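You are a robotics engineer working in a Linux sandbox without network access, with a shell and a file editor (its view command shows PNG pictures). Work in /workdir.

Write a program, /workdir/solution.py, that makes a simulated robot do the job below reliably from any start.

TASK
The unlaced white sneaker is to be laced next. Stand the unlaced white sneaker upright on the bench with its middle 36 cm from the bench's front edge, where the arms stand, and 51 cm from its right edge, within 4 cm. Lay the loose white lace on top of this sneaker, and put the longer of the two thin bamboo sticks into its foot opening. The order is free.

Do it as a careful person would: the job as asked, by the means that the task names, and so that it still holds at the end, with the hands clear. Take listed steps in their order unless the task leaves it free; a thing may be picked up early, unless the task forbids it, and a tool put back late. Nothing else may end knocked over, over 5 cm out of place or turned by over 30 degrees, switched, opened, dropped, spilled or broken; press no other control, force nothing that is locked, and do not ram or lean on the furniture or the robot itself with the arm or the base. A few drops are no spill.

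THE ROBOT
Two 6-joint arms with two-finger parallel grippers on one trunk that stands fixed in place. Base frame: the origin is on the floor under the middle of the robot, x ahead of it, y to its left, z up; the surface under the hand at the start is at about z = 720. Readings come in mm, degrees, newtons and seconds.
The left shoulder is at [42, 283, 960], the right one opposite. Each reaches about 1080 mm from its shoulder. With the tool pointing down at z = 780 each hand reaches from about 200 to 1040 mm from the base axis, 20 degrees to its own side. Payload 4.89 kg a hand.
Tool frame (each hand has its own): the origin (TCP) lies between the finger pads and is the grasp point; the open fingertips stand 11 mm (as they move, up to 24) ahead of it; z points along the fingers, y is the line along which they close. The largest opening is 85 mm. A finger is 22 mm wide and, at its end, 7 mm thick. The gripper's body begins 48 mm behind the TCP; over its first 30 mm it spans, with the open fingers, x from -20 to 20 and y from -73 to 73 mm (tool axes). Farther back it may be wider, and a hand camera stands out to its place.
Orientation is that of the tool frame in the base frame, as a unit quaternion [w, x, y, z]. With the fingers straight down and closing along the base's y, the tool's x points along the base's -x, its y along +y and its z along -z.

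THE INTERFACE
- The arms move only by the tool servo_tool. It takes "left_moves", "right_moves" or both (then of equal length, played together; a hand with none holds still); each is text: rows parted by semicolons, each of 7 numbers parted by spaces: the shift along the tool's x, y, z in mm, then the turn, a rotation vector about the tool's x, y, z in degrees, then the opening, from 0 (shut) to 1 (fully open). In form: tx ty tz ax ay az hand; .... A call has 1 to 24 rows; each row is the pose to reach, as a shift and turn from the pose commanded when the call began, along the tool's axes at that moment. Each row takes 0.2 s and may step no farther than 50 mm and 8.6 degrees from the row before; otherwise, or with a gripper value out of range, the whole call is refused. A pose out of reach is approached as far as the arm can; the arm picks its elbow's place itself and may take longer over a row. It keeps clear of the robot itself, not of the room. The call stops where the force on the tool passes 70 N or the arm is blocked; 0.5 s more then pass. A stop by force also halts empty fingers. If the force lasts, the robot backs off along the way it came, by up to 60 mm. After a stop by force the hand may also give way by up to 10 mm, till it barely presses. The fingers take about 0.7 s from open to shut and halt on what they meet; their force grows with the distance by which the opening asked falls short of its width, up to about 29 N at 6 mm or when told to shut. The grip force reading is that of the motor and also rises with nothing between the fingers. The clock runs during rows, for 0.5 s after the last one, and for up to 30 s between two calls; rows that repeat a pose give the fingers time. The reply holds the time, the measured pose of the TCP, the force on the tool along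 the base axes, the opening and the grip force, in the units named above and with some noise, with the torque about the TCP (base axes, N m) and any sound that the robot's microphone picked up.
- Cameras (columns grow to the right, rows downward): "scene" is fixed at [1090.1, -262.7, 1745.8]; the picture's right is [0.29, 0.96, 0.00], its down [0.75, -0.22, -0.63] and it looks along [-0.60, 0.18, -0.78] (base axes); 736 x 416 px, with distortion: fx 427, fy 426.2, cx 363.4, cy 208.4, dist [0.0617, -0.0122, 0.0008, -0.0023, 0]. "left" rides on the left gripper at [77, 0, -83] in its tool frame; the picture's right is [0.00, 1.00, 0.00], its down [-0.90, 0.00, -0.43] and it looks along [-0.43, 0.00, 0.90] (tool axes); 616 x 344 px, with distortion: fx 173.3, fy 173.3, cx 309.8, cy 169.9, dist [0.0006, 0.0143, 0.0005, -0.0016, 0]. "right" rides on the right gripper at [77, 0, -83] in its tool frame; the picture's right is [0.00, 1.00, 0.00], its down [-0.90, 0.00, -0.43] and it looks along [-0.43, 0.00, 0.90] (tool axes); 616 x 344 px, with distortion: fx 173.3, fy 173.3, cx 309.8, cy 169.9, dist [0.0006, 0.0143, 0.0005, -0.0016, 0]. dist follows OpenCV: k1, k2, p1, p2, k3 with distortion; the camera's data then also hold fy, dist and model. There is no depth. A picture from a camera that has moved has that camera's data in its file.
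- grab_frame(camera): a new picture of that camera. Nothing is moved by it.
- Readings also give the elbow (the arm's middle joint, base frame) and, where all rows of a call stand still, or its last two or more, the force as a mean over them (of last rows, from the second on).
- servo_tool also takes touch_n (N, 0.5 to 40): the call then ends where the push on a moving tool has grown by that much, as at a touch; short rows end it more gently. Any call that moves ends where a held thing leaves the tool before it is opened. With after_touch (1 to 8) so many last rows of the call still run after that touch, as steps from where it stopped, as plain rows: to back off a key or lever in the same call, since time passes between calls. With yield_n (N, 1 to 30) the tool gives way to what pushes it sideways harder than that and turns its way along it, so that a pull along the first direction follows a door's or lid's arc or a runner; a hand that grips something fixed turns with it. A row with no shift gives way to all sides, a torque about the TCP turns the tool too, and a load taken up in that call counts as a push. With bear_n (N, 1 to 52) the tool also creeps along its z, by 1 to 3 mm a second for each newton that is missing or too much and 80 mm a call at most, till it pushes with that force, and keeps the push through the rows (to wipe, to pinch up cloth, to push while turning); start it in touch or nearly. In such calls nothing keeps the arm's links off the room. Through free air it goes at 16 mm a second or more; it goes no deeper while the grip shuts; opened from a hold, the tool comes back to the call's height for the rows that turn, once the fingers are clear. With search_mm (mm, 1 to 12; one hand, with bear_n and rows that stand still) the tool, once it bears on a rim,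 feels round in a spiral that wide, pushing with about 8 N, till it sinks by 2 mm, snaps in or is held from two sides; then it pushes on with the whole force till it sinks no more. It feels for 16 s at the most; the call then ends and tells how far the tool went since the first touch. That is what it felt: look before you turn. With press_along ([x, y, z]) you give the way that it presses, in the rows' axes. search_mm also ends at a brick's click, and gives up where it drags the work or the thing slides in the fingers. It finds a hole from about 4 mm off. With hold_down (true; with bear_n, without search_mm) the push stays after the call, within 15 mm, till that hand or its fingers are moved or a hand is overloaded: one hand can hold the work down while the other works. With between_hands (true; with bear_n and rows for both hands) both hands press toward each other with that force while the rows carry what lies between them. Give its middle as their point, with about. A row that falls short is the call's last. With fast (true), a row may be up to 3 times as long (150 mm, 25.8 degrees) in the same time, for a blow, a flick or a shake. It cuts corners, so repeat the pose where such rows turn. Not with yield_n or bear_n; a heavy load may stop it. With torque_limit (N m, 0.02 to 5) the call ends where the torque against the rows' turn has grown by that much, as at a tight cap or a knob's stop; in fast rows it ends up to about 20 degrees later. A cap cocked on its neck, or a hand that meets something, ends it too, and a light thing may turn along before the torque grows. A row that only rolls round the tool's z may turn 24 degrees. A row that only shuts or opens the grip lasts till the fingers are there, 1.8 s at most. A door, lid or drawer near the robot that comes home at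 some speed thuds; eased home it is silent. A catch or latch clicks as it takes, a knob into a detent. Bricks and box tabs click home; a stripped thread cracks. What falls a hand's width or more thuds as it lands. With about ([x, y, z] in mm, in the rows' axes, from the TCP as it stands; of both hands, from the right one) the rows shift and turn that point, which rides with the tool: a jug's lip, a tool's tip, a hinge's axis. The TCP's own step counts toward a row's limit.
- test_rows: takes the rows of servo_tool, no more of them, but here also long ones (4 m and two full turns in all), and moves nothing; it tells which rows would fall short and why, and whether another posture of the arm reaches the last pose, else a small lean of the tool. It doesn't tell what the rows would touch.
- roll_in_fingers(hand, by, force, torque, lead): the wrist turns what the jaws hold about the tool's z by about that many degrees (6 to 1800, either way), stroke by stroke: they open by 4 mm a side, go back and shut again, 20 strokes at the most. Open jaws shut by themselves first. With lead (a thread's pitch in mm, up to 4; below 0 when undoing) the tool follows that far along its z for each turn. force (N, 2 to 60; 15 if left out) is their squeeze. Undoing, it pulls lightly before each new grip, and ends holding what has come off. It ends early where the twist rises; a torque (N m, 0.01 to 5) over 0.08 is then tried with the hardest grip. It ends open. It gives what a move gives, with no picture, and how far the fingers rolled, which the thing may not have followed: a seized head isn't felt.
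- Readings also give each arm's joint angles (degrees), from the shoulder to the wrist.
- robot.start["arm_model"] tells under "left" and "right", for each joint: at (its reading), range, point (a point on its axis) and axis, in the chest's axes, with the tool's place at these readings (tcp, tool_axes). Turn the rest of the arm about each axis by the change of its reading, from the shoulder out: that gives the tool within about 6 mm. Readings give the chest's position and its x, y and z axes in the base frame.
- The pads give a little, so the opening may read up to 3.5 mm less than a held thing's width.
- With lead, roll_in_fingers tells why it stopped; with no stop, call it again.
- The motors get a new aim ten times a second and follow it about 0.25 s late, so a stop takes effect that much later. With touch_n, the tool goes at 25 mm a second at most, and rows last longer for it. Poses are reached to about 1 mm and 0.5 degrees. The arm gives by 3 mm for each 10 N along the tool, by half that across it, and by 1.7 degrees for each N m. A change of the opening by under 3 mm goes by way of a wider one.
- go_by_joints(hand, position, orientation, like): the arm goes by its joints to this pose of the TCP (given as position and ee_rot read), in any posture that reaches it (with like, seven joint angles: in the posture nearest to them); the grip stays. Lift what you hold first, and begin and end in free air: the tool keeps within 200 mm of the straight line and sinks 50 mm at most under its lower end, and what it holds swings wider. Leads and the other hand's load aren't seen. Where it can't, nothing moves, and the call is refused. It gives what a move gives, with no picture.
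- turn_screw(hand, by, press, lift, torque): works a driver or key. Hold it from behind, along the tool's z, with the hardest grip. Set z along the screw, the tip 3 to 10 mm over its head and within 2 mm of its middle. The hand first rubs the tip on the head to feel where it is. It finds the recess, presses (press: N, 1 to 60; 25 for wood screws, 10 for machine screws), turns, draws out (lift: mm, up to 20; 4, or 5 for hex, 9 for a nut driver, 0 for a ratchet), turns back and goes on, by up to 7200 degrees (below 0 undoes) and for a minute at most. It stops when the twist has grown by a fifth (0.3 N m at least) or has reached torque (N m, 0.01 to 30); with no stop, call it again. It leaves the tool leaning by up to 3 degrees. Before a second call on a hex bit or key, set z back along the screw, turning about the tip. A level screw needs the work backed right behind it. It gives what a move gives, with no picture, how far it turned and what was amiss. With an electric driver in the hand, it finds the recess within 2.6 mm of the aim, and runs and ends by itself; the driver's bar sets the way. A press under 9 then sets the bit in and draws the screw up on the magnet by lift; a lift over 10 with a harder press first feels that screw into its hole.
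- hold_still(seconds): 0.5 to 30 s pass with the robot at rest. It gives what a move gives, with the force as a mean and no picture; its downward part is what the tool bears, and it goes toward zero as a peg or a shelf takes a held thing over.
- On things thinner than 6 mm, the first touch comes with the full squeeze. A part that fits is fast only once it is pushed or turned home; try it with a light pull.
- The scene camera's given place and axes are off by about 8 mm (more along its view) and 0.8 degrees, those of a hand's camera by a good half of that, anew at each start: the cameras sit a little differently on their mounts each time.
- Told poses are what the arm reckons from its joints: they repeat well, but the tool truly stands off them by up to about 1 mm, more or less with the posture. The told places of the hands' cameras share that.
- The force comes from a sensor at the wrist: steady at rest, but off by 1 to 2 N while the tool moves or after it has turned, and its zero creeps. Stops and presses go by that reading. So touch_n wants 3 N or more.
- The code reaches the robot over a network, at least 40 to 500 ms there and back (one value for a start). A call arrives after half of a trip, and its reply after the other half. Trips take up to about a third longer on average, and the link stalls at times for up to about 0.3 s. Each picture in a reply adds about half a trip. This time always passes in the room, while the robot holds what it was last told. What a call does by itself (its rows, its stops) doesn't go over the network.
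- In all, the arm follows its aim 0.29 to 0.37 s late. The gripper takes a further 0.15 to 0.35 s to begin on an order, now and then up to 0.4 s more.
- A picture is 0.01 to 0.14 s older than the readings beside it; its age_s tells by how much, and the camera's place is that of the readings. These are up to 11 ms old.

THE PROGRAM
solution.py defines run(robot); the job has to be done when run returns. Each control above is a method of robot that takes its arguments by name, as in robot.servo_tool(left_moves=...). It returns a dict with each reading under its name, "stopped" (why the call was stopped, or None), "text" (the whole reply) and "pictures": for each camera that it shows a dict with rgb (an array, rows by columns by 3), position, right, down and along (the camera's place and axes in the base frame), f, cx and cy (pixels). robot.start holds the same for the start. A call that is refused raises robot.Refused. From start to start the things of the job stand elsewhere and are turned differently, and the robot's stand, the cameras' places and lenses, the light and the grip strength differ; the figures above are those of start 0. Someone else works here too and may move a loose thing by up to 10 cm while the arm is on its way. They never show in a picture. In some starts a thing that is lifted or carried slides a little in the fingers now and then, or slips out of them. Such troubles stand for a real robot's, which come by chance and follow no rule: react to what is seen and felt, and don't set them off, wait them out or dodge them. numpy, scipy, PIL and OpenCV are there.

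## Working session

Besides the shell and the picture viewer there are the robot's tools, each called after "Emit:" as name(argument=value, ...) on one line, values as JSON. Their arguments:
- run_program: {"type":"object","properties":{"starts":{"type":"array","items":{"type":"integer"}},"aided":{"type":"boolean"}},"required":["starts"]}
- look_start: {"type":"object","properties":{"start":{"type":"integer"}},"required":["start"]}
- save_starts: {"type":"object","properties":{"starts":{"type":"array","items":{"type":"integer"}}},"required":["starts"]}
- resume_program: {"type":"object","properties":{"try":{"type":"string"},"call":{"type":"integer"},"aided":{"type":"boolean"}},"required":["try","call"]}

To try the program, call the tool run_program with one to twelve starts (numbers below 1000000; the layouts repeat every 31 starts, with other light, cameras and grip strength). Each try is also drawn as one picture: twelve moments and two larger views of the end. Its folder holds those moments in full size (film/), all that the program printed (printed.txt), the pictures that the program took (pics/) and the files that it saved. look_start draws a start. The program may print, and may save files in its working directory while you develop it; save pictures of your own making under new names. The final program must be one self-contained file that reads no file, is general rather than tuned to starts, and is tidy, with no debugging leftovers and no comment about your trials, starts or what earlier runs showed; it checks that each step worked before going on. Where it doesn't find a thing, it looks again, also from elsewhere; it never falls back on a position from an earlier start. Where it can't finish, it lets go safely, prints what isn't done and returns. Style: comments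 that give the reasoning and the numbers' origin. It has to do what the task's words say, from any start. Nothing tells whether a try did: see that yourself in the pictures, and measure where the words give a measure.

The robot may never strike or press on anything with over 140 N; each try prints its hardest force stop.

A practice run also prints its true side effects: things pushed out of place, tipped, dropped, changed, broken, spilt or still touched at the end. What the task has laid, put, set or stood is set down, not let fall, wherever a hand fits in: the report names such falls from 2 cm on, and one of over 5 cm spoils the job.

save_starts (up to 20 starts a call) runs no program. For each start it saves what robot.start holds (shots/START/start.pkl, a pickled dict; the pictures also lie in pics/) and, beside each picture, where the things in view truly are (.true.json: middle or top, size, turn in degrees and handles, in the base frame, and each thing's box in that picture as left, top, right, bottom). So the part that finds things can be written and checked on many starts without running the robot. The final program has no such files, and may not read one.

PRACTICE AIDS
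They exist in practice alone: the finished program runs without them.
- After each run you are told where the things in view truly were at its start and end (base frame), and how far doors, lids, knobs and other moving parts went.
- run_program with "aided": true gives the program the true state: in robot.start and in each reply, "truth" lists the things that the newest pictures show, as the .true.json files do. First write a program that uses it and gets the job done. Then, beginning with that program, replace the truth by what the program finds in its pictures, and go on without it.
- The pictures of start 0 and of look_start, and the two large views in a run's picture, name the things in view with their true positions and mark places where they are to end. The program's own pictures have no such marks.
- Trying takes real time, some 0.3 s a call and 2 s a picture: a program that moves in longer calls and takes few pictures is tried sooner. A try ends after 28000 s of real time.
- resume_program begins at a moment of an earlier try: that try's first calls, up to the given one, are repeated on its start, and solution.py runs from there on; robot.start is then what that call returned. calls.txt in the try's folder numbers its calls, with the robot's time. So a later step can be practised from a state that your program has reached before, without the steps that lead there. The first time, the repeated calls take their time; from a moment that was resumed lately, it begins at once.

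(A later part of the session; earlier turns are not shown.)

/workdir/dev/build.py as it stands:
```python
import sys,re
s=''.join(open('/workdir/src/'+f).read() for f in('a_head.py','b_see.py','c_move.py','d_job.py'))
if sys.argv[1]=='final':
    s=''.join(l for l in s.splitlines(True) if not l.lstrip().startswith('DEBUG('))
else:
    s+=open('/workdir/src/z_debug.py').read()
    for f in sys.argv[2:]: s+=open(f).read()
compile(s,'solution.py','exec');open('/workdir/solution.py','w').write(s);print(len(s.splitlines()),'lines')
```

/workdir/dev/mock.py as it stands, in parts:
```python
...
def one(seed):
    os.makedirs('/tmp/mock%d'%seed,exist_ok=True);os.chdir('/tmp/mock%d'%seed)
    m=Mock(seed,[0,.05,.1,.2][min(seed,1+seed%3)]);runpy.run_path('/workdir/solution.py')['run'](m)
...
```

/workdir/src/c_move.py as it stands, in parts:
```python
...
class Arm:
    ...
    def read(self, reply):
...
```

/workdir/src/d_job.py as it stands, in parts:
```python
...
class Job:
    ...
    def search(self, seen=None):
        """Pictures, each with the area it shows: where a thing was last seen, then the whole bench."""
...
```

View /tmp/a.png

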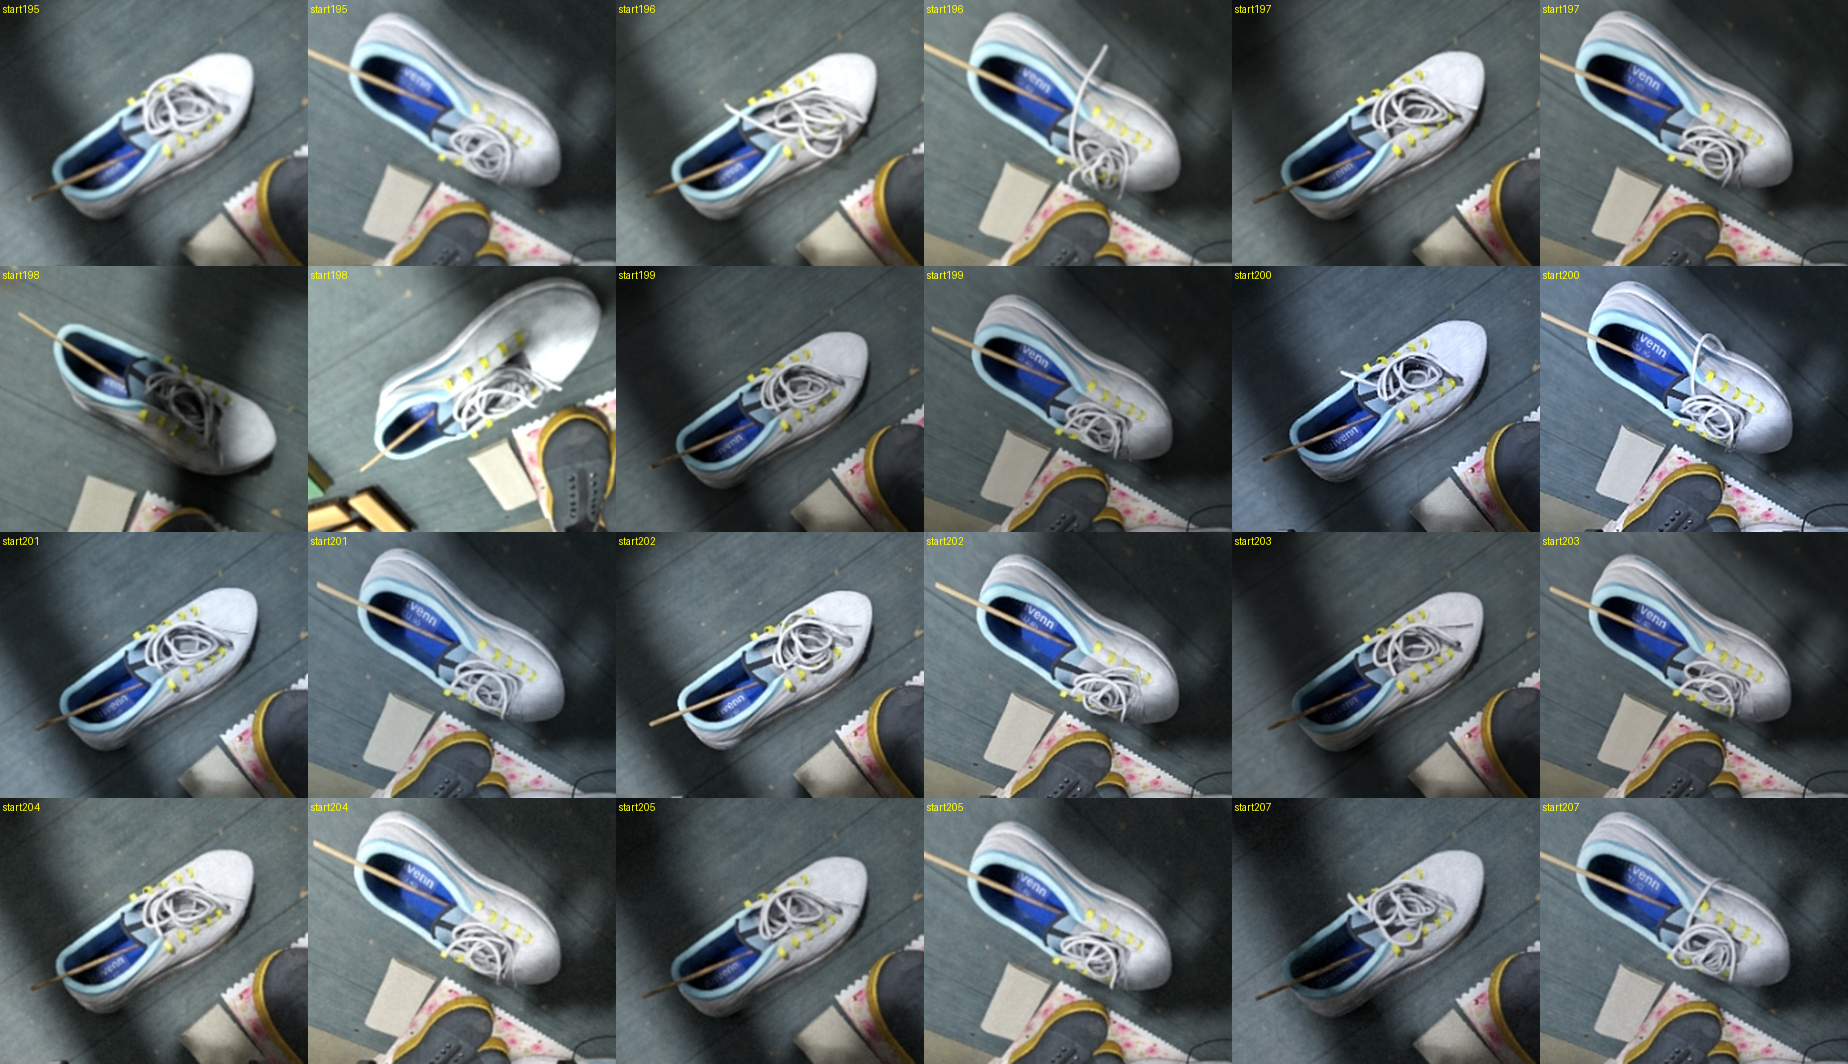

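```bash
cd /workdir && python3 - <<'E'
import glob,re,numpy as np
for f in sorted(glob.glob('runs/03[289]_start*/log.txt')):
    L=open(f).read().splitlines()
    for i,l in enumerate(L):
        if l.startswith('COIL'):
            R=[]
            for m in L[i+1:i+9]:
                q=re.search(r'\[(.*?)\] y(\S+) p(\S+) w(\S+) F\[(.*?)\]',m)
                if q:R.append((float(q[1].split()[2]),float(q[4]),float(q[5].split()[2]),q[2],q[3]))
            b=[re.search(r'\[(.*?)\]',m)[1].split()[2] for m in L if re.search(r' 74\d\.?\d?\s*\] .* w3\.\d ',m)]
            if len(R)==8:print(f[5:17].ljust(12),m[2],R[0][3].rjust(4),R[0][4].rjust(3),b[:1],'z',' '.join('%4.1f'%(r[0]-738) for r in R),'F',' '.join('%4.1f'%r[2] for r in R),'w',R[-1][1])
E
grep -v '^loops\|PIC' runs/039_start198/log.txt | sed -n '/^UNDER/,$p' | cut -c1-140 | grep -v '^  [lr] t'
```

```text
032_start51/ r  -30  -0 ['744.9'] z -0.3  0.7  2.6  4.0  5.3  6.6  8.7  9.3 F  1.1 -0.1  0.1  1.4  1.3  0.1  2.3  2.6 w 9.2
032_start52/ r  -30  15 ['744.7'] z  1.9  3.6  5.3  6.6  7.6  8.2 10.3 11.5 F  0.7  0.6  1.9  6.5  7.7  0.7 -0.4  0.2 w 7.5
032_start53/ r  -30   0 ['744.3'] z -0.3  1.6  2.9  4.4  5.4  6.1  8.2  9.4 F -0.2 -0.1  0.9  4.9  6.4  2.3 -0.6  0.9 w 9.7
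032_start54/ r  -30  -0 ['744.4'] z -1.1  1.6  3.3  4.0  5.0  6.0  8.1  9.2 F  0.5 -0.3  3.0  1.9  0.7 -0.8 -0.5 -0.2 w 10.1
032_start55/ r  -30  -0 ['744.4'] z -0.3  0.9  3.2  4.4  5.5  6.0  7.4  8.5 F  0.1 -0.2  1.1  3.4  5.4  1.2  0.5 -0.1 w 8.5
032_start56/ r  -30  -0 ['744.5'] z -0.1  2.2  3.8  4.8  5.8  7.4  9.7 11.0 F  1.3  3.5  6.4  8.3  8.1  2.3  0.1 -0.4 w 9.2
032_start58/ r  -30   0 ['744.'] z -0.2  2.1  4.0  4.7  5.5  6.2  9.6 10.3 F  1.6  3.9  7.1  7.4  7.2  2.5  0.2 -0.4 w 8.4
032_start59/ r  -30  -0 ['744.2'] z -0.2  1.5  2.7  4.3  5.4  5.7  9.3 10.2 F  1.5  2.3  1.7  3.6  6.1 11.5 -0.3 -0.5 w 8.4
032_start60/ r  -30  -0 ['744.6'] z  0.3  2.5  3.1  4.5  5.6  7.5  9.4 10.0 F  2.8  7.0  8.0  5.8  5.0 -0.2  0.1 -0.2 w 12.8
032_start61/ r  -30  -0 ['743.8'] z -1.1  1.2  3.0  4.1  5.2  6.4  7.5  9.1 F  0.1  0.4  1.4  3.5  1.5 -0.2 -1.1  0.2 w 9.1
032_start85/ r  -40  -0 ['744.3'] z  0.1  0.9  2.8  4.2  5.2  6.0  8.3  9.5 F  3.1  0.1  0.3  2.5  0.8  0.0 -0.2 -0.2 w 10.0
038_start186 r  -30   1 ['744.'] z -0.4  0.8  2.8  4.2  5.3  6.5  7.6  8.8 F  0.3  1.3 -0.3  3.8  3.5 -0.2  0.0  0.0 w 8.9
038_start187 r  -30   0 ['744.1'] z -0.1  2.3  3.8  4.8  6.1  7.7  8.8 10.0 F  2.4  5.3  7.1  9.0  8.7  3.6  0.5 -0.3 w 9.5
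038_start188 r  -30  -0 ['744.'] z -0.9  1.5  2.9  4.2  5.3  5.9  8.0  9.1 F -0.3  1.2  3.4  2.9  2.9  1.4 -0.8 -0.3 w 8.8
038_start189 r  -30  15 ['744.5'] z  1.8  3.5  5.0  6.3  7.4  8.0 10.1 11.3 F  0.4  1.3  1.4  5.3  5.2  2.7  0.1  0.4 w 8.4
038_start190 r  -30   0 ['744.3'] z -0.8  1.2  3.0  4.5  5.5  6.1  7.4  9.2 F  0.1 -0.4  1.3  5.2  3.1  1.0 -0.7  1.2 w 9.6
038_start191 r  -30   0 ['743.6'] z  0.2  2.1  3.9  4.9  6.4  7.4  9.6 10.5 F  3.4  4.5  8.8  9.3  6.0  2.5 -0.2 -0.0 w 8.2
038_start192 r  -30  -0 ['744.'] z -0.3  0.7  2.8  4.3  5.4  6.7  9.1 10.4 F  0.1  1.2  0.4  2.3  9.1 -0.1  0.9  0.9 w 9.9
038_start193 r  -30  -0 ['744.2'] z -0.6  1.5  3.3  4.7  5.6  6.1  7.5  9.2 F -0.1  0.3  1.6  6.0  5.3  3.5 -0.9  1.8 w 8.7
038_start194 r  -30  -0 ['744.3'] z -1.3  1.1  3.0  4.5  5.8  6.1  8.6  8.6 F  1.2 -0.2  0.2  1.4  2.4  0.9  3.4 -0.3 w 8.8
038_start209 r  -30  -0 ['743.8'] z -0.1  1.8  2.4  4.1  5.2  6.3  8.2  9.5 F  1.5  4.2  5.2  5.6  3.8  0.7 -0.4  1.8 w 10.5
038_start212 r  -30  -0 ['743.9'] z -0.8  1.3  2.8  4.3  5.2  6.3  8.0  9.1 F  0.4  0.3  1.6  2.4  4.0  0.3  0.7  0.7 w 8.8
038_start214 r  -30   0 ['743.9'] z -0.4  0.8  3.1  4.5  5.2  8.1 10.5 11.5 F -0.2  0.0 -0.8  0.3 13.7 -0.9 -0.6 -0.1 w 9.5
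039_start195 r  -30  -0 ['743.7'] z -0.3  0.9  3.0  4.1  5.1  6.5  8.2  9.4 F  0.5 -0.7  0.1  1.4  2.7 -1.2  0.3  0.3 w 8.1
039_start196 r  -30   0 ['744.9'] z  0.6  2.3  3.7  5.4  6.7  7.6  9.4 10.5 F  1.5  5.3  8.8 10.6  8.1  2.8  2.0  1.1 w 8.7
039_start197 r  -30   0 ['743.5'] z -0.1  1.6  3.3  4.4  5.7  6.7  7.0  8.0 F  1.6  2.5  4.5  7.3  5.3  5.4 -0.4 -0.1 w 8.8
039_start198 r  -30   0 ['744.4'] z -0.5  0.9  2.6  4.2  5.5  6.4  7.6  9.3 F  0.1  0.7 -0.6  0.2  2.6 -0.3 -0.3  0.6 w 11.7
039_start199 r  -30  -0 ['744.5'] z -1.3  1.6  2.9  4.7  5.7  6.2  7.1  9.0 F  0.5  0.1  1.1  4.4  6.8  3.2 -0.6  1.0 w 9.9
039_start200 r  -30   0 ['744.4'] z  0.6  2.4  3.8  5.2  6.6  7.7  9.0  9.9 F  1.7  3.9  8.9  9.7  9.2  4.6  0.6  0.1 w 8.8
039_start201 r  -30  -0 ['744.1'] z -0.6  1.5  3.2  4.4  5.4  5.8  7.5  8.5 F  0.8 -0.1  2.8  3.9  6.3  2.6  0.0 -0.7 w 12.0
039_start202 r  -30   0 ['744.4'] z  0.7  2.2  4.0  5.3  6.8  7.8  8.8 10.0 F  2.3  3.7  8.0 10.4  8.3  4.6 -0.5 -0.7 w 8.8
039_start203 r  -30  -0 ['743.4'] z -0.7  1.4  2.8  4.1  5.1  6.1  8.6  9.6 F -0.1  0.0  0.2  2.5  3.2 -0.6 -0.2 -0.5 w 8.8
039_start204 r  -30  -0 ['743.7'] z -0.1  0.9  3.0  4.2  5.2  6.3  7.6  8.7 F  0.1 -0.1  0.1  1.1  2.8 -1.3 -1.1 -1.5 w 12.5
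039_start205 r  -30   0 ['745.'] z -0.4  1.1  3.1  4.7  5.7  6.2  8.9  9.6 F  0.1  0.4  3.5  5.3  7.8  2.9  0.0  1.7 w 9.2
039_start207 r  -30  15 ['743.4'] z  2.5  4.0  5.7  7.2  8.5  9.8 11.8 13.0 F  3.6  5.4  7.5 11.0  8.0  4.0 -0.1 -0.4 w 8.1
UNDER 5 5
cand Place(x=583.580, y=-61.285, yaw=91.182) 0.782
cand Place(x=583.580, y=-61.285, yaw=91.182) 0.611
MEASURE [Place(x=582.979, y=-61.633, yaw=91.739), Place(x=583.338, y=-62.446, yaw=91.644)]
cand Place(x=583.338, y=-62.446, yaw=91.644) 0.623
IN [-144.5  -33.5] [0.4 1. ] 32.0 0.303
IN [-162.6  -29.1] [35.7  7.1] 0.0 0.382
IN [-163.8  -30.1] [-33.1  -5.1] 0.0 0.358
ON [0.232, 0.139]
lace 0.064 192.0
lace 0.059 268.0
cand Place(x=583.338, y=-62.446, yaw=91.644) 0.728
cand Place(x=583.338, y=-62.446, yaw=91.644) 0.610
MEASURE [Place(x=582.168, y=-63.164, yaw=90.790), Place(x=583.378, y=-62.023, yaw=91.483)]
cand Place(x=583.378, y=-62.023, yaw=91.483) 0.607
IN [-146.  -53.] [0.9 1.9] 32.0 0.361
IN [-144.5  -53. ] [-0.3  0.3] 32.0 0.322
ON [0.245, 0.128]
lace 0.086 372.0
lace 0.077 336.0
STATE Place(x=583.378, y=-62.023, yaw=91.483) []
cand Place(x=583.378, y=-62.023, yaw=91.483) 0.612
TRACK Place(x=583.581, y=-61.940, yaw=91.772)
lace 0.082 392.0
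line [[ 650.2 -267.6  722. ]  [ 608.2 -117.3  722. ]] 0.282 -0.100
```

```bash
cd /workdir && python3 dev/build.py final && grep -n -i 'debug\|open(\|pickle\|truth\|\bstart [0-9]\|trial\|\brun [0-9]\|todo' solution.py; awk 'length>104' solution.py | wc -l; python3 - <<'E'
import ast,re
s=open('/workdir/solution.py').read();t=ast.parse(s)
names=set()
for n in ast.walk(t):
    if isinstance(n,(ast.FunctionDef,ast.ClassDef)):names.add(n.name)
    if isinstance(n,ast.alias):names.add(n.asname or n.name)
    if isinstance(n,ast.Name) and isinstance(n.ctx,ast.Store):names.add(n.id)
print('unused:',[n for n in names if len(re.findall(r'\b%s\b'%n,s))<2])
E
nproc; cd dev && for i in 0 1 2 3 4 5 6 7; do (timeout 500 python3 -c "
import mock;mock.one($i)" 2>&1 | tail -2 | tr '\n' ' ' | cut -c1-260; echo " <- $i") & done; wait
```

```text
1178 lines
0
unused: []
2
mock Not finished: the sneaker isn't at its place; the stick isn't in the foot opening; the lace isn't on the sneaker. 
 <- 6
mock Not finished: the stick isn't in the foot opening; the lace isn't on the sneaker. 
 <- 7
Laying the lace. Done: the sneaker stands at its place, with the stick in it and the lace on top. 
 <- 0
The unlaced white sneaker wasn't found. Not finished: the sneaker isn't at its place; the stick isn't in the foot opening; the lace isn't on the sneaker. 
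 <- 1
The unlaced white sneaker wasn't found. Not finished: the sneaker isn't at its place; the stick isn't in the foot opening; the lace isn't on the sneaker. 
 <- 5
Laying the lace. Done: the sneaker stands at its place, with the stick in it and the lace on top. 
 <- 3
The white lace wasn't found. Not finished: the lace isn't on the sneaker. 
 <- 4
Laying the lace. Done: the sneaker stands at its place, with the stick in it and the lace on top. 
 <- 2
```

```bash
cd /workdir && cp solution.py dev/final_040.py && md5sum solution.py
```

```text
5c185f0c27e74a0d4e24ef62aedc32a2  solution.py
```

Emit:
run_program(starts=[1012,1013,1014,1015,1016,1017,1018,1019,1020,1021,1022,1024])

```text
start 1012: the program ran to its end; ended at 311 s after 165 calls; force stops 0; side effects: none; picture: runs/040_start1012/film.png
truly, at the start (base frame, mm): unlaced white sneaker middle [391.0, 69.0, 773.0], turned 90.0 degrees; workbench top [585.0, 30.0, 720.0], turned -90.0 degrees; white lace middle [401.0, -207.0, 727.0]; bamboo lacing stick middle [620.0, 175.0, 722.0], turned 65.0 degrees; shoe cleaner spray trigger middle [559.0, -481.0, 900.0], turned to -0.0 degrees (shut 0.0, open 20.0); sponge middle [600.0, -400.0, 736.0]; shoe cleaner spray middle [570.0, -510.0, 832.0], turned -70.0 degrees; brown dusting brush middle [755.0, -335.0, 737.0], turned -2.0 degrees; cream polishing rag middle [772.0, -83.0, 726.0], its own corners [[693.0, -57.0, 723.0], [695.0, -58.0, 729.0], [844.0, -47.0, 729.0], [842.0, -44.0, 723.0]], 55% lying open; pale buffing brush middle [695.0, -460.0, 737.0], turned -95.0 degrees; striped lace middle [729.0, 347.0, 750.0]; white sneaker middle [741.0, 295.0, 773.0], turned -54.0 degrees
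truly, at the end (base frame, mm): unlaced white sneaker middle [564.0, -71.0, 773.0], turned 89.0 degrees; workbench top [585.0, 30.0, 720.0], turned -90.0 degrees; white lace middle [568.0, -45.0, 805.0]; bamboo lacing stick middle [565.0, -143.0, 792.0], turned 90.0 degrees; cream polishing rag middle [772.0, -83.0, 726.0], its own corners [[693.0, -57.0, 723.0], [695.0, -58.0, 729.0], [844.0, -47.0, 729.0], [842.0, -44.0, 723.0]], 55% lying open; black canvas shoe middle [807.0, 18.0, 764.0], turned 169.0 degrees; shoe cleaner spray trigger middle [559.0, -481.0, 900.0], turned to -0.0 degrees (shut 0.0, open 20.0)
truly, parts that move: shoe cleaner spray trigger turns from 0 (shut) to 20 (open) degrees: -0 at the start, -0 to -0 on the way, -0 at the end
Moving the sneaker.
Moving the sneaker.
It slipped out of the fingers.
Moving the sneaker.
Moving the sneaker.
Putting the stick in.
Laying the lace.
Done: the sneaker stands at its place, with the stick in it and the lace on top.

start 1013: the program ran to its end; ended at 207 s after 116 calls; force stops 0; side effects: none; picture: runs/040_start1013/film.png
truly, at the start (base frame, mm): unlaced white sneaker middle [340.0, 136.0, 773.0], turned -87.0 degrees; workbench top [485.0, -70.0, 720.0], turned -90.0 degrees; white lace middle [301.0, -307.0, 727.0]; bamboo lacing stick middle [520.0, 75.0, 722.0], turned 65.0 degrees; cream polishing rag middle [672.0, -183.0, 726.0], its own corners [[593.0, -157.0, 723.0], [595.0, -158.0, 729.0], [744.0, -147.0, 729.0], [742.0, -144.0, 723.0]], 55% lying open; shoe cleaner spray trigger middle [459.0, -581.0, 900.0], turned to -0.0 degrees (shut 0.0, open 20.0); brown dusting brush middle [655.0, -435.0, 737.0], turned -2.0 degrees; black canvas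 shoe middle [707.0, -82.0, 764.0], turned 169.0 degrees; striped lace middle [629.0, 247.0, 750.0]; white sneaker middle [641.0, 195.0, 773.0], turned -54.0 degrees; sponge middle [500.0, -500.0, 736.0]
truly, at the end (base frame, mm): unlaced white sneaker middle [481.0, -168.0, 773.0], turned 90.0 degrees; workbench top [485.0, -70.0, 720.0], turned -90.0 degrees; white lace middle [485.0, -144.0, 803.0]; bamboo lacing stick middle [482.0, -246.0, 794.0], turned 90.0 degrees; cream polishing rag middle [672.0, -183.0, 726.0], its own corners [[593.0, -157.0, 723.0], [595.0, -158.0, 729.0], [744.0, -147.0, 729.0], [742.0, -144.0, 723.0]], 55% lying open; black canvas shoe middle [707.0, -82.0, 764.0], turned 169.0 degrees; shoe cleaner spray trigger middle [459.0, -581.0, 900.0], turned to -0.0 degrees (shut 0.0, open 20.0)
truly, parts that move: shoe cleaner spray trigger turns from 0 (shut) to 20 (open) degrees: -0 at the start, -0 to -0 on the way, -0 at the end
Moving the sneaker.
Putting the stick in.
Laying the lace.
Done: the sneaker stands at its place, with the stick in it and the lace on top.

start 1014: the program ran to its end; ended at 229 s after 140 calls; force stops 0; side effects: none; picture: runs/040_start1014/film.png
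truly, at the start (base frame, mm): unlaced white sneaker middle [258.0, 64.0, 773.0], turned 91.0 degrees; workbench top [535.0, -20.0, 720.0], turned -90.0 degrees; white lace middle [351.0, -257.0, 727.0]; bamboo lacing stick middle [570.0, 125.0, 722.0], turned 65.0 degrees; shoe cleaner spray trigger middle [509.0, -531.0, 900.0], turned to -0.0 degrees (shut 0.0, open 20.0); sponge middle [550.0, -450.0, 736.0]; brown dusting brush middle [705.0, -385.0, 737.0], turned -2.0 degrees; shoe cleaner spray middle [520.0, -560.0, 832.0], turned -70.0 degrees; white sneaker middle [691.0, 245.0, 773.0], turned -54.0 degrees; striped lace middle [679.0, 297.0, 750.0]; cream polishing rag middle [722.0, -133.0, 726.0], its own corners [[643.0, -107.0, 723.0], [645.0, -108.0, 729.0], [794.0, -97.0, 729.0], [792.0, -94.0, 723.0]], 55% lying open
truly, at the end (base frame, mm): unlaced white sneaker middle [528.0, -115.0, 773.0], turned 90.0 degrees; workbench top [535.0, -20.0, 720.0], turned -90.0 degrees; white lace middle [535.0, -91.0, 804.0]; bamboo lacing stick middle [531.0, -192.0, 793.0], turned 91.0 degrees; cream polishing rag middle [722.0, -133.0, 726.0], its own corners [[643.0, -107.0, 723.0], [645.0, -108.0, 729.0], [794.0, -97.0, 729.0], [792.0, -94.0, 723.0]], 55% lying open; black canvas shoe middle [757.0, -32.0, 764.0], turned 169.0 degrees; shoe cleaner spray trigger middle [509.0, -531.0, 900.0], turned to -0.0 degrees (shut 0.0, open 20.0)
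truly, parts that move: shoe cleaner spray trigger turns from 0 (shut) to 20 (open) degrees: -0 at the start, -0 to -0 on the way, -0 at the end
Moving the sneaker.
Moving the sneaker.
Moving the sneaker.
Putting the stick in.
Laying the lace.
Done: the sneaker stands at its place, with the stick in it and the lace on top.

start 1015: the program ran to its end; ended at 228 s after 113 calls; force stops 0; side effects: none; picture: runs/040_start1015/film.png
truly, at the start (base frame, mm): unlaced white sneaker middle [312.0, 274.0, 773.0], turned 87.0 degrees; workbench top [585.0, 30.0, 720.0], turned -90.0 degrees; white lace middle [401.0, -207.0, 727.0]; bamboo lacing stick middle [620.0, 175.0, 722.0], turned 65.0 degrees; cream polishing rag middle [772.0, -83.0, 726.0], its own corners [[693.0, -57.0, 723.0], [695.0, -58.0, 729.0], [844.0, -47.0, 729.0], [842.0, -44.0, 723.0]], 55% lying open; black canvas shoe middle [807.0, 18.0, 764.0], turned 169.0 degrees; shoe cleaner spray trigger middle [559.0, -481.0, 900.0], turned to -0.0 degrees (shut 0.0, open 20.0); brown dusting brush middle [755.0, -335.0, 737.0], turned -2.0 degrees; sponge middle [600.0, -400.0, 736.0]
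truly, at the end (base frame, mm): unlaced white sneaker middle [585.0, -74.0, 773.0], turned 90.0 degrees; white lace middle [587.0, -49.0, 801.0]; bamboo lacing stick middle [586.0, -114.0, 781.0], turned 91.0 degrees; cream polishing rag middle [772.0, -83.0, 726.0], its own corners [[693.0, -57.0, 723.0], [695.0, -58.0, 729.0], [844.0, -47.0, 729.0], [842.0, -44.0, 723.0]], 55% lying open; black canvas shoe middle [807.0, 18.0, 764.0], turned 169.0 degrees; shoe cleaner spray trigger middle [559.0, -481.0, 900.0], turned to -0.0 degrees (shut 0.0, open 20.0)
truly, parts that move: shoe cleaner spray trigger turns from 0 (shut) to 20 (open) degrees: -0 at the start, -0 to -0 on the way, -0 at the end
Moving the sneaker.
Putting the stick in.
Laying the lace.
Done: the sneaker stands at its place, with the stick in it and the lace on top.

start 1016: the program ran to its end; ended at 214 s after 112 calls; force stops 0; side effects: none; picture: runs/040_start1016/film.png
truly, at the start (base frame, mm): unlaced white sneaker middle [371.0, 146.0, 773.0], turned 46.0 degrees; workbench top [585.0, 30.0, 720.0], turned -90.0 degrees; white lace middle [401.0, -207.0, 727.0]; bamboo lacing stick middle [620.0, 175.0, 722.0], turned 65.0 degrees; shoe cleaner spray trigger middle [560.0, -481.0, 900.0], turned to -0.0 degrees (shut 0.0, open 20.0); white sneaker middle [741.0, 295.0, 773.0], turned -54.0 degrees; striped lace middle [729.0, 347.0, 750.0]
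truly, at the end (base frame, mm): unlaced white sneaker middle [586.0, -73.0, 773.0], turned 90.0 degrees; white lace middle [589.0, -47.0, 802.0]; bamboo lacing stick middle [587.0, -145.0, 792.0], turned 91.0 degrees; cream polishing rag middle [772.0, -83.0, 726.0], its own corners [[693.0, -57.0, 723.0], [695.0, -58.0, 729.0], [844.0, -46.0, 729.0], [842.0, -44.0, 723.0]], 55% lying open; black canvas shoe middle [807.0, 19.0, 764.0], turned 169.0 degrees; shoe cleaner spray trigger middle [560.0, -481.0, 900.0], turned to -0.0 degrees (shut 0.0, open 20.0)
truly, parts that move: shoe cleaner spray trigger turns from 0 (shut) to 20 (open) degrees: -0 at the start, -0 to -0 on the way, -0 at the end
Moving the sneaker.
Putting the stick in.
Laying the lace.
Done: the sneaker stands at its place, with the stick in it and the lace on top.

start 1017: the program ran to its end; ended at 199 s after 118 calls; force stops 0; side effects: none; picture: runs/040_start1017/film.png
truly, at the start (base frame, mm): unlaced white sneaker middle [379.0, 93.0, 773.0], turned -46.0 degrees; workbench top [535.0, -20.0, 720.0], turned -90.0 degrees; white lace middle [351.0, -257.0, 727.0]; bamboo lacing stick middle [570.0, 125.0, 722.0], turned 65.0 degrees; white sneaker middle [691.0, 245.0, 773.0], turned -54.0 degrees; cream polishing rag middle [722.0, -133.0, 726.0], its own corners [[643.0, -107.0, 723.0], [645.0, -108.0, 729.0], [794.0, -97.0, 729.0], [792.0, -94.0, 723.0]], 55% lying open; striped lace middle [679.0, 297.0, 750.0]; shoe cleaner spray trigger middle [509.0, -531.0, 900.0], turned to -0.0 degrees (shut 0.0, open 20.0); brown dusting brush middle [705.0, -385.0, 737.0], turned -2.0 degrees; black canvas shoe middle [757.0, -32.0, 764.0], turned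 169.0 degrees; sponge middle [550.0, -450.0, 736.0]; black canvas shoe middle [818.0, 60.0, 764.0], turned -6.0 degrees
truly, at the end (base frame, mm): unlaced white sneaker middle [540.0, -121.0, 773.0], turned 89.0 degrees; workbench top [535.0, -20.0, 720.0], turned -90.0 degrees; white lace middle [546.0, -96.0, 802.0]; bamboo lacing stick middle [543.0, -195.0, 793.0], turned 90.0 degrees; cream polishing rag middle [722.0, -133.0, 726.0], its own corners [[643.0, -107.0, 723.0], [645.0, -108.0, 729.0], [794.0, -97.0, 729.0], [792.0, -94.0, 723.0]], 55% lying open; black canvas shoe middle [757.0, -32.0, 764.0], turned 169.0 degrees; shoe cleaner spray trigger middle [509.0, -531.0, 900.0], turned to -0.0 degrees (shut 0.0, open 20.0)
truly, parts that move: shoe cleaner spray trigger turns from 0 (shut) to 20 (open) degrees: -0 at the start, -0 to -0 on the way, -0 at the end
Moving the sneaker.
Moving the sneaker.
Putting the stick in.
Laying the lace.
Done: the sneaker stands at its place, with the stick in it and the lace on top.

start 1018: the program ran to its end; ended at 213 s after 111 calls; force stops 0; side effects: none; picture: runs/040_start1018/film.png
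truly, at the start (base frame, mm): unlaced white sneaker middle [273.0, 140.0, 773.0], turned -87.0 degrees; workbench top [535.0, -20.0, 720.0], turned -90.0 degrees; white lace middle [351.0, -257.0, 727.0]; bamboo lacing stick middle [570.0, 125.0, 722.0], turned 65.0 degrees; white sneaker middle [691.0, 245.0, 773.0], turned -54.0 degrees; striped lace middle [679.0, 297.0, 750.0]; cream polishing rag middle [722.0, -133.0, 726.0], its own corners [[643.0, -107.0, 723.0], [645.0, -108.0, 729.0], [794.0, -97.0, 729.0], [792.0, -94.0, 723.0]], 55% lying open; shoe cleaner spray trigger middle [509.0, -531.0, 900.0], turned to -0.0 degrees (shut 0.0, open 20.0); black canvas shoe middle [757.0, -32.0, 764.0], turned 169.0 degrees; brown dusting brush middle [705.0, -385.0, 737.0], turned -2.0 degrees; sponge middle [550.0, -450.0, 736.0]
truly, at the end (base frame, mm): unlaced white sneaker middle [529.0, -126.0, 773.0], turned 90.0 degrees; workbench top [535.0, -20.0, 720.0], turned -90.0 degrees; white lace middle [535.0, -102.0, 804.0]; bamboo lacing stick middle [530.0, -197.0, 791.0], turned 91.0 degrees; cream polishing rag middle [722.0, -133.0, 726.0], its own corners [[643.0, -107.0, 723.0], [645.0, -108.0, 729.0], [794.0, -97.0, 729.0], [792.0, -94.0, 723.0]], 55% lying open; black canvas shoe middle [757.0, -32.0, 764.0], turned 169.0 degrees; shoe cleaner spray trigger middle [509.0, -531.0, 900.0], turned to -0.0 degrees (shut 0.0, open 20.0)
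truly, parts that move: shoe cleaner spray trigger turns from 0 (shut) to 20 (open) degrees: -0 at the start, -0 to -0 on the way, -0 at the end
Moving the sneaker.
Putting the stick in.
Laying the lace.
Done: the sneaker stands at its place, with the stick in it and the lace on top.

start 1019: the program ran to its end; ended at 174 s after 101 calls; force stops 0; side effects: none; picture: runs/040_start1019/film.png
truly, at the start (base frame, mm): unlaced white sneaker middle [401.0, 46.0, 773.0], turned 131.0 degrees; workbench top [585.0, -20.0, 720.0], turned -90.0 degrees; white lace middle [401.0, -257.0, 727.0]; bamboo lacing stick middle [620.0, 125.0, 722.0], turned 65.0 degrees; shoe cleaner spray trigger middle [559.0, -531.0, 900.0], turned to -0.0 degrees (shut 0.0, open 20.0); sponge middle [600.0, -450.0, 736.0]; cream polishing rag middle [772.0, -133.0, 726.0], its own corners [[693.0, -107.0, 723.0], [695.0, -108.0, 729.0], [844.0, -97.0, 729.0], [842.0, -94.0, 723.0]], 55% lying open; brown dusting brush middle [755.0, -385.0, 737.0], turned -2.0 degrees; shoe cleaner spray middle [570.0, -560.0, 832.0], turned -70.0 degrees; white sneaker middle [741.0, 245.0, 773.0], turned -54.0 degrees; striped lace middle [729.0, 297.0, 750.0]; black canvas shoe middle [807.0, -32.0, 764.0], turned 169.0 degrees; pale buffing brush middle [695.0, -510.0, 737.0], turned -95.0 degrees
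truly, at the end (base frame, mm): unlaced white sneaker middle [583.0, -113.0, 773.0], turned 89.0 degrees; workbench top [585.0, -20.0, 720.0], turned -90.0 degrees; white lace middle [588.0, -89.0, 804.0]; bamboo lacing stick middle [583.0, -186.0, 792.0], turned 89.0 degrees; cream polishing rag middle [772.0, -133.0, 726.0], its own corners [[693.0, -107.0, 723.0], [695.0, -108.0, 729.0], [844.0, -97.0, 729.0], [842.0, -94.0, 723.0]], 55% lying open; black canvas shoe middle [807.0, -32.0, 764.0], turned 169.0 degrees; shoe cleaner spray trigger middle [559.0, -531.0, 900.0], turned to -0.0 degrees (shut 0.0, open 20.0)
truly, parts that move: shoe cleaner spray trigger turns from 0 (shut) to 20 (open) degrees: -0 at the start, -0 to -0 on the way, -0 at the end
Moving the sneaker.
Putting the stick in.
Laying the lace.
Done: the sneaker stands at its place, with the stick in it and the lace on top.

start 1020: the program ran to its end; ended at 234 s after 109 calls; force stops 0; side effects: none; picture: runs/040_start1020/film.png
truly, at the start (base frame, mm): unlaced white sneaker middle [337.0, 218.0, 773.0], turned 1.0 degrees; workbench top [485.0, 30.0, 720.0], turned -90.0 degrees; white lace middle [301.0, -207.0, 727.0]; bamboo lacing stick middle [520.0, 175.0, 722.0], turned 65.0 degrees; cream polishing rag middle [672.0, -83.0, 726.0], its own corners [[593.0, -57.0, 723.0], [595.0, -58.0, 729.0], [744.0, -47.0, 729.0], [742.0, -44.0, 723.0]], 55% lying open; striped lace middle [629.0, 347.0, 750.0]; white sneaker middle [641.0, 295.0, 773.0], turned -54.0 degrees; black canvas shoe middle [707.0, 18.0, 764.0], turned 169.0 degrees; shoe cleaner spray trigger middle [459.0, -481.0, 900.0], turned to -0.0 degrees (shut 0.0, open 20.0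); brown dusting brush middle [655.0, -335.0, 737.0], turned -2.0 degrees; sponge middle [500.0, -400.0, 736.0]
truly, at the end (base frame, mm): unlaced white sneaker middle [494.0, -67.0, 773.0], turned 91.0 degrees; white lace middle [450.0, -43.0, 778.0]; bamboo lacing stick middle [496.0, -140.0, 792.0], turned 92.0 degrees; cream polishing rag middle [672.0, -83.0, 726.0], its own corners [[593.0, -57.0, 723.0], [595.0, -58.0, 729.0], [744.0, -47.0, 729.0], [742.0, -44.0, 723.0]], 55% lying open; black canvas shoe middle [707.0, 18.0, 764.0], turned 169.0 degrees; shoe cleaner spray trigger middle [459.0, -481.0, 900.0], turned to -0.0 degrees (shut 0.0, open 20.0)
truly, parts that move: shoe cleaner spray trigger turns from 0 (shut) to 20 (open) degrees: -0 at the start, -0 to -0 on the way, -0 at the end
Moving the sneaker.
Putting the stick in.
Laying the lace.
Done: the sneaker stands at its place, with the stick in it and the lace on top.

start 1021: the program ran to its end; ended at 186 s after 102 calls; force stops 0; side effects: none; picture: runs/040_start1021/film.png
truly, at the start (base frame, mm): unlaced white sneaker middle [339.0, 32.0, 773.0], turned 2.0 degrees; workbench top [585.0, -20.0, 720.0], turned -90.0 degrees; white lace middle [401.0, -257.0, 727.0]; bamboo lacing stick middle [620.0, 125.0, 722.0], turned 65.0 degrees; shoe cleaner spray trigger middle [559.0, -531.0, 900.0], turned to -0.0 degrees (shut 0.0, open 20.0); brown dusting brush middle [755.0, -385.0, 737.0], turned -2.0 degrees; sponge middle [600.0, -450.0, 736.0]; white sneaker middle [741.0, 245.0, 773.0], turned -54.0 degrees; shoe cleaner spray middle [570.0, -560.0, 832.0], turned -70.0 degrees; striped lace middle [729.0, 297.0, 750.0]; pale buffing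 brush middle [695.0, -510.0, 737.0], turned -95.0 degrees; cream polishing rag middle [772.0, -133.0, 726.0], its own corners [[693.0, -107.0, 723.0], [695.0, -108.0, 729.0], [844.0, -97.0, 729.0], [842.0, -94.0, 723.0]], 55% lying open; black polishing brush middle [770.0, -515.0, 737.0], turned -86.0 degrees; lid of the black polish middle [865.0, -450.0, 735.0], turned -90.0 degrees; black canvas shoe middle [807.0, -32.0, 764.0], turned 169.0 degrees; tin of black polish middle [865.0, -450.0, 730.0], turned -90.0 degrees
truly, at the end (base frame, mm): unlaced white sneaker middle [588.0, -122.0, 773.0], turned 89.0 degrees; workbench top [585.0, -20.0, 720.0], turned -90.0 degrees; white lace middle [593.0, -97.0, 802.0]; bamboo lacing stick middle [587.0, -193.0, 791.0], turned 90.0 degrees; cream polishing rag middle [772.0, -133.0, 726.0], its own corners [[693.0, -107.0, 723.0], [695.0, -108.0, 729.0], [844.0, -97.0, 729.0], [842.0, -94.0, 723.0]], 55% lying open; black canvas shoe middle [807.0, -32.0, 764.0], turned 169.0 degrees; shoe cleaner spray trigger middle [559.0, -531.0, 900.0], turned to -0.0 degrees (shut 0.0, open 20.0)
truly, parts that move: shoe cleaner spray trigger turns from 0 (shut) to 20 (open) degrees: -0 at the start, -0 to -0 on the way, -0 at the end
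Moving the sneaker.
Putting the stick in.
Laying the lace.
Done: the sneaker stands at its place, with the stick in it and the lace on top.

start 1022: the program ran to its end; ended at 273 s after 142 calls; force stops 0; side effects: none; picture: runs/040_start1022/film.png
truly, at the start (base frame, mm): unlaced white sneaker middle [292.0, 29.0, 773.0], turned 51.0 degrees; workbench top [535.0, -70.0, 720.0], turned -90.0 degrees; white lace middle [351.0, -307.0, 727.0]; bamboo lacing stick middle [570.0, 75.0, 722.0], turned 65.0 degrees; shoe cleaner spray trigger middle [510.0, -581.0, 900.0], turned to -0.0 degrees (shut 0.0, open 20.0); sponge middle [550.0, -500.0, 736.0]; shoe cleaner spray middle [520.0, -610.0, 832.0], turned -70.0 degrees; white sneaker middle [691.0, 195.0, 773.0], turned -54.0 degrees; brown dusting brush middle [705.0, -435.0, 737.0], turned -2.0 degrees; striped lace middle [679.0, 247.0, 750.0]; pale buffing brush middle [645.0, -560.0, 737.0], turned -95.0 degrees; black polishing brush middle [720.0, -565.0, 737.0], turned -86.0 degrees; cream polishing rag middle [722.0, -183.0, 726.0], its own corners [[643.0, -157.0, 723.0], [645.0, -158.0, 729.0], [794.0, -146.0, 729.0], [792.0, -144.0, 723.0]], 55% lying open; lid of the black polish middle [815.0, -500.0, 735.0], turned -90.0 degrees
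truly, at the end (base frame, mm): unlaced white sneaker middle [524.0, -170.0, 773.0], turned 90.0 degrees; workbench top [535.0, -70.0, 720.0], turned -90.0 degrees; white lace middle [530.0, -145.0, 802.0]; bamboo lacing stick middle [527.0, -238.0, 790.0], turned 91.0 degrees; cream polishing rag middle [722.0, -183.0, 726.0], its own corners [[643.0, -157.0, 723.0], [645.0, -158.0, 729.0], [794.0, -146.0, 729.0], [792.0, -144.0, 723.0]], 55% lying open; black canvas shoe middle [757.0, -81.0, 764.0], turned 169.0 degrees; shoe cleaner spray trigger middle [510.0, -581.0, 900.0], turned to -0.0 degrees (shut 0.0, open 20.0)
truly, parts that move: shoe cleaner spray trigger turns from 0 (shut) to 20 (open) degrees: -0 at the start, -0 to -0 on the way, -0 at the end
Moving the sneaker.
It slipped out of the fingers.
Moving the sneaker.
It slipped out of the fingers.
Moving the sneaker.
Putting the stick in.
Laying the lace.
Done: the sneaker stands at its place, with the stick in it and the lace on top.

start 1024: the program ran to its end; ended at 223 s after 109 calls; force stops 0; side effects: none; picture: runs/040_start1024/film.png
truly, at the start (base frame, mm): unlaced white sneaker middle [288.0, 253.0, 773.0], turned 47.0 degrees; workbench top [485.0, 30.0, 720.0], turned -90.0 degrees; white lace middle [301.0, -207.0, 727.0]; bamboo lacing stick middle [520.0, 175.0, 722.0], turned 65.0 degrees; striped lace middle [629.0, 347.0, 750.0]; white sneaker middle [641.0, 295.0, 773.0], turned -54.0 degrees
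truly, at the end (base frame, mm): unlaced white sneaker middle [489.0, -68.0, 773.0], turned 90.0 degrees; workbench top [485.0, 30.0, 720.0], turned -90.0 degrees; white lace middle [495.0, -42.0, 803.0]; bamboo lacing stick middle [490.0, -142.0, 793.0], turned 91.0 degrees; cream polishing rag middle [672.0, -83.0, 726.0], its own corners [[593.0, -57.0, 723.0], [595.0, -58.0, 729.0], [744.0, -47.0, 729.0], [742.0, -44.0, 723.0]], 55% lying open; black canvas shoe middle [707.0, 18.0, 764.0], turned 169.0 degrees; shoe cleaner spray trigger middle [459.0, -481.0, 900.0], turned to -0.0 degrees (shut 0.0, open 20.0)
truly, parts that move: shoe cleaner spray trigger turns from 0 (shut) to 20 (open) degrees: -0 at the start, -0 to -0 on the way, -0 at the end
Moving the sneaker.
Putting the stick in.
Laying the lace.
Done: the sneaker stands at its place, with the stick in it and the lace on top.
```

```bash
cd /workdir && python3 dev/ends.py 040; ls runs/040_start1020/pics | grep png | tail -12 | tr '\n' ' '; tail -42 runs/040_start1020/calls.txt | tr '\n' ';'; cat dev/lib.py dev/ends.py
```

```text
083_right.png 089_right.png 091_right.png 094_right.png 096_right.png 100_right.png 105_right.png 119_right.png 122_right.png 133_right.png 135_right.png 137_right.png 68 153.1 s grab_frame;69 156.9 s servo_tool;70 157.2 s grab_frame;71 161.2 s servo_tool;72 161.6 s grab_frame;73 164.8 s servo_tool;74 165.2 s grab_frame;75 165.8 s test_rows;76 168.0 s servo_tool;77 169.6 s servo_tool;78 170.0 s grab_frame;79 170.6 s test_rows;80 172.5 s servo_tool;81 178.5 s servo_tool;82 178.9 s grab_frame;83 180.5 s servo_tool;84 182.5 s servo_tool;85 184.6 s servo_tool;86 186.6 s servo_tool;87 188.6 s servo_tool;88 190.0 s servo_tool;89 192.1 s servo_tool;90 194.3 s servo_tool;91 198.1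 s servo_tool;92 200.9 s servo_tool;93 201.3 s grab_frame;94 204.8 s servo_tool;95 207.6 s servo_tool;96 207.9 s grab_frame;97 212.3 s servo_tool;98 213.8 s servo_tool;99 215.1 s servo_tool;100 217.1 s servo_tool;101 218.5 s servo_tool;102 220.0 s servo_tool;103 222.9 s servo_tool;104 226.2 s servo_tool;105 226.6 s grab_frame;106 230.3 s servo_tool;107 230.7 s grab_frame;108 233.6 s servo_tool;109 233.9 s grab_frame;import sys,time;sys.path.insert(0,'/workdir/dev')
import numpy as np
LOG=[]
def DEBUG(*a,pics=(),**k): LOG.append((a,pics))
exec(open('/workdir/src/a_head.py').read()+open('/workdir/src/b_see.py').read())
from mont import mont;from data import *
np.set_printoptions(precision=1,suppress=True,linewidth=200,legacy='1.25')
def im8(a):
    a=np.asarray(a)
    if a.ndim==3:return a
    return np.repeat((np.clip(a.astype(float),0,1)*255).astype(np.uint8)[...,None],3,2)
def TP(t): return Place(*t['centre'][:2],t['yaw'])
def dif(a,b): return None if a is None else np.array([a[0]-b[0],a[1]-b[1],wrap(a[2]-b[2])])
import sys;sys.path.insert(0,'/workdir/dev')
from lib import *
import pickle,glob,re
from PIL import Image,ImageDraw
V=[]
for d in sorted(glob.glob('/workdir/runs/%s_*'%sys.argv[1]),key=lambda d:int(d.split('start')[1])):
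    fs=[f for f in sorted(glob.glob(d+'/pics/*.png')) if 'scene' not in f][-3:-1]
    for f in fs:
        im=Image.open(f).convert('RGB').crop((198,10,418,200)).resize((308,266),Image.LANCZOS);ImageDraw.Draw(im).text((3,3),d.split('_')[-1],fill=(255,255,0));V.append(np.array(im))
mont(V,'/tmp/a.png',6,1)
```

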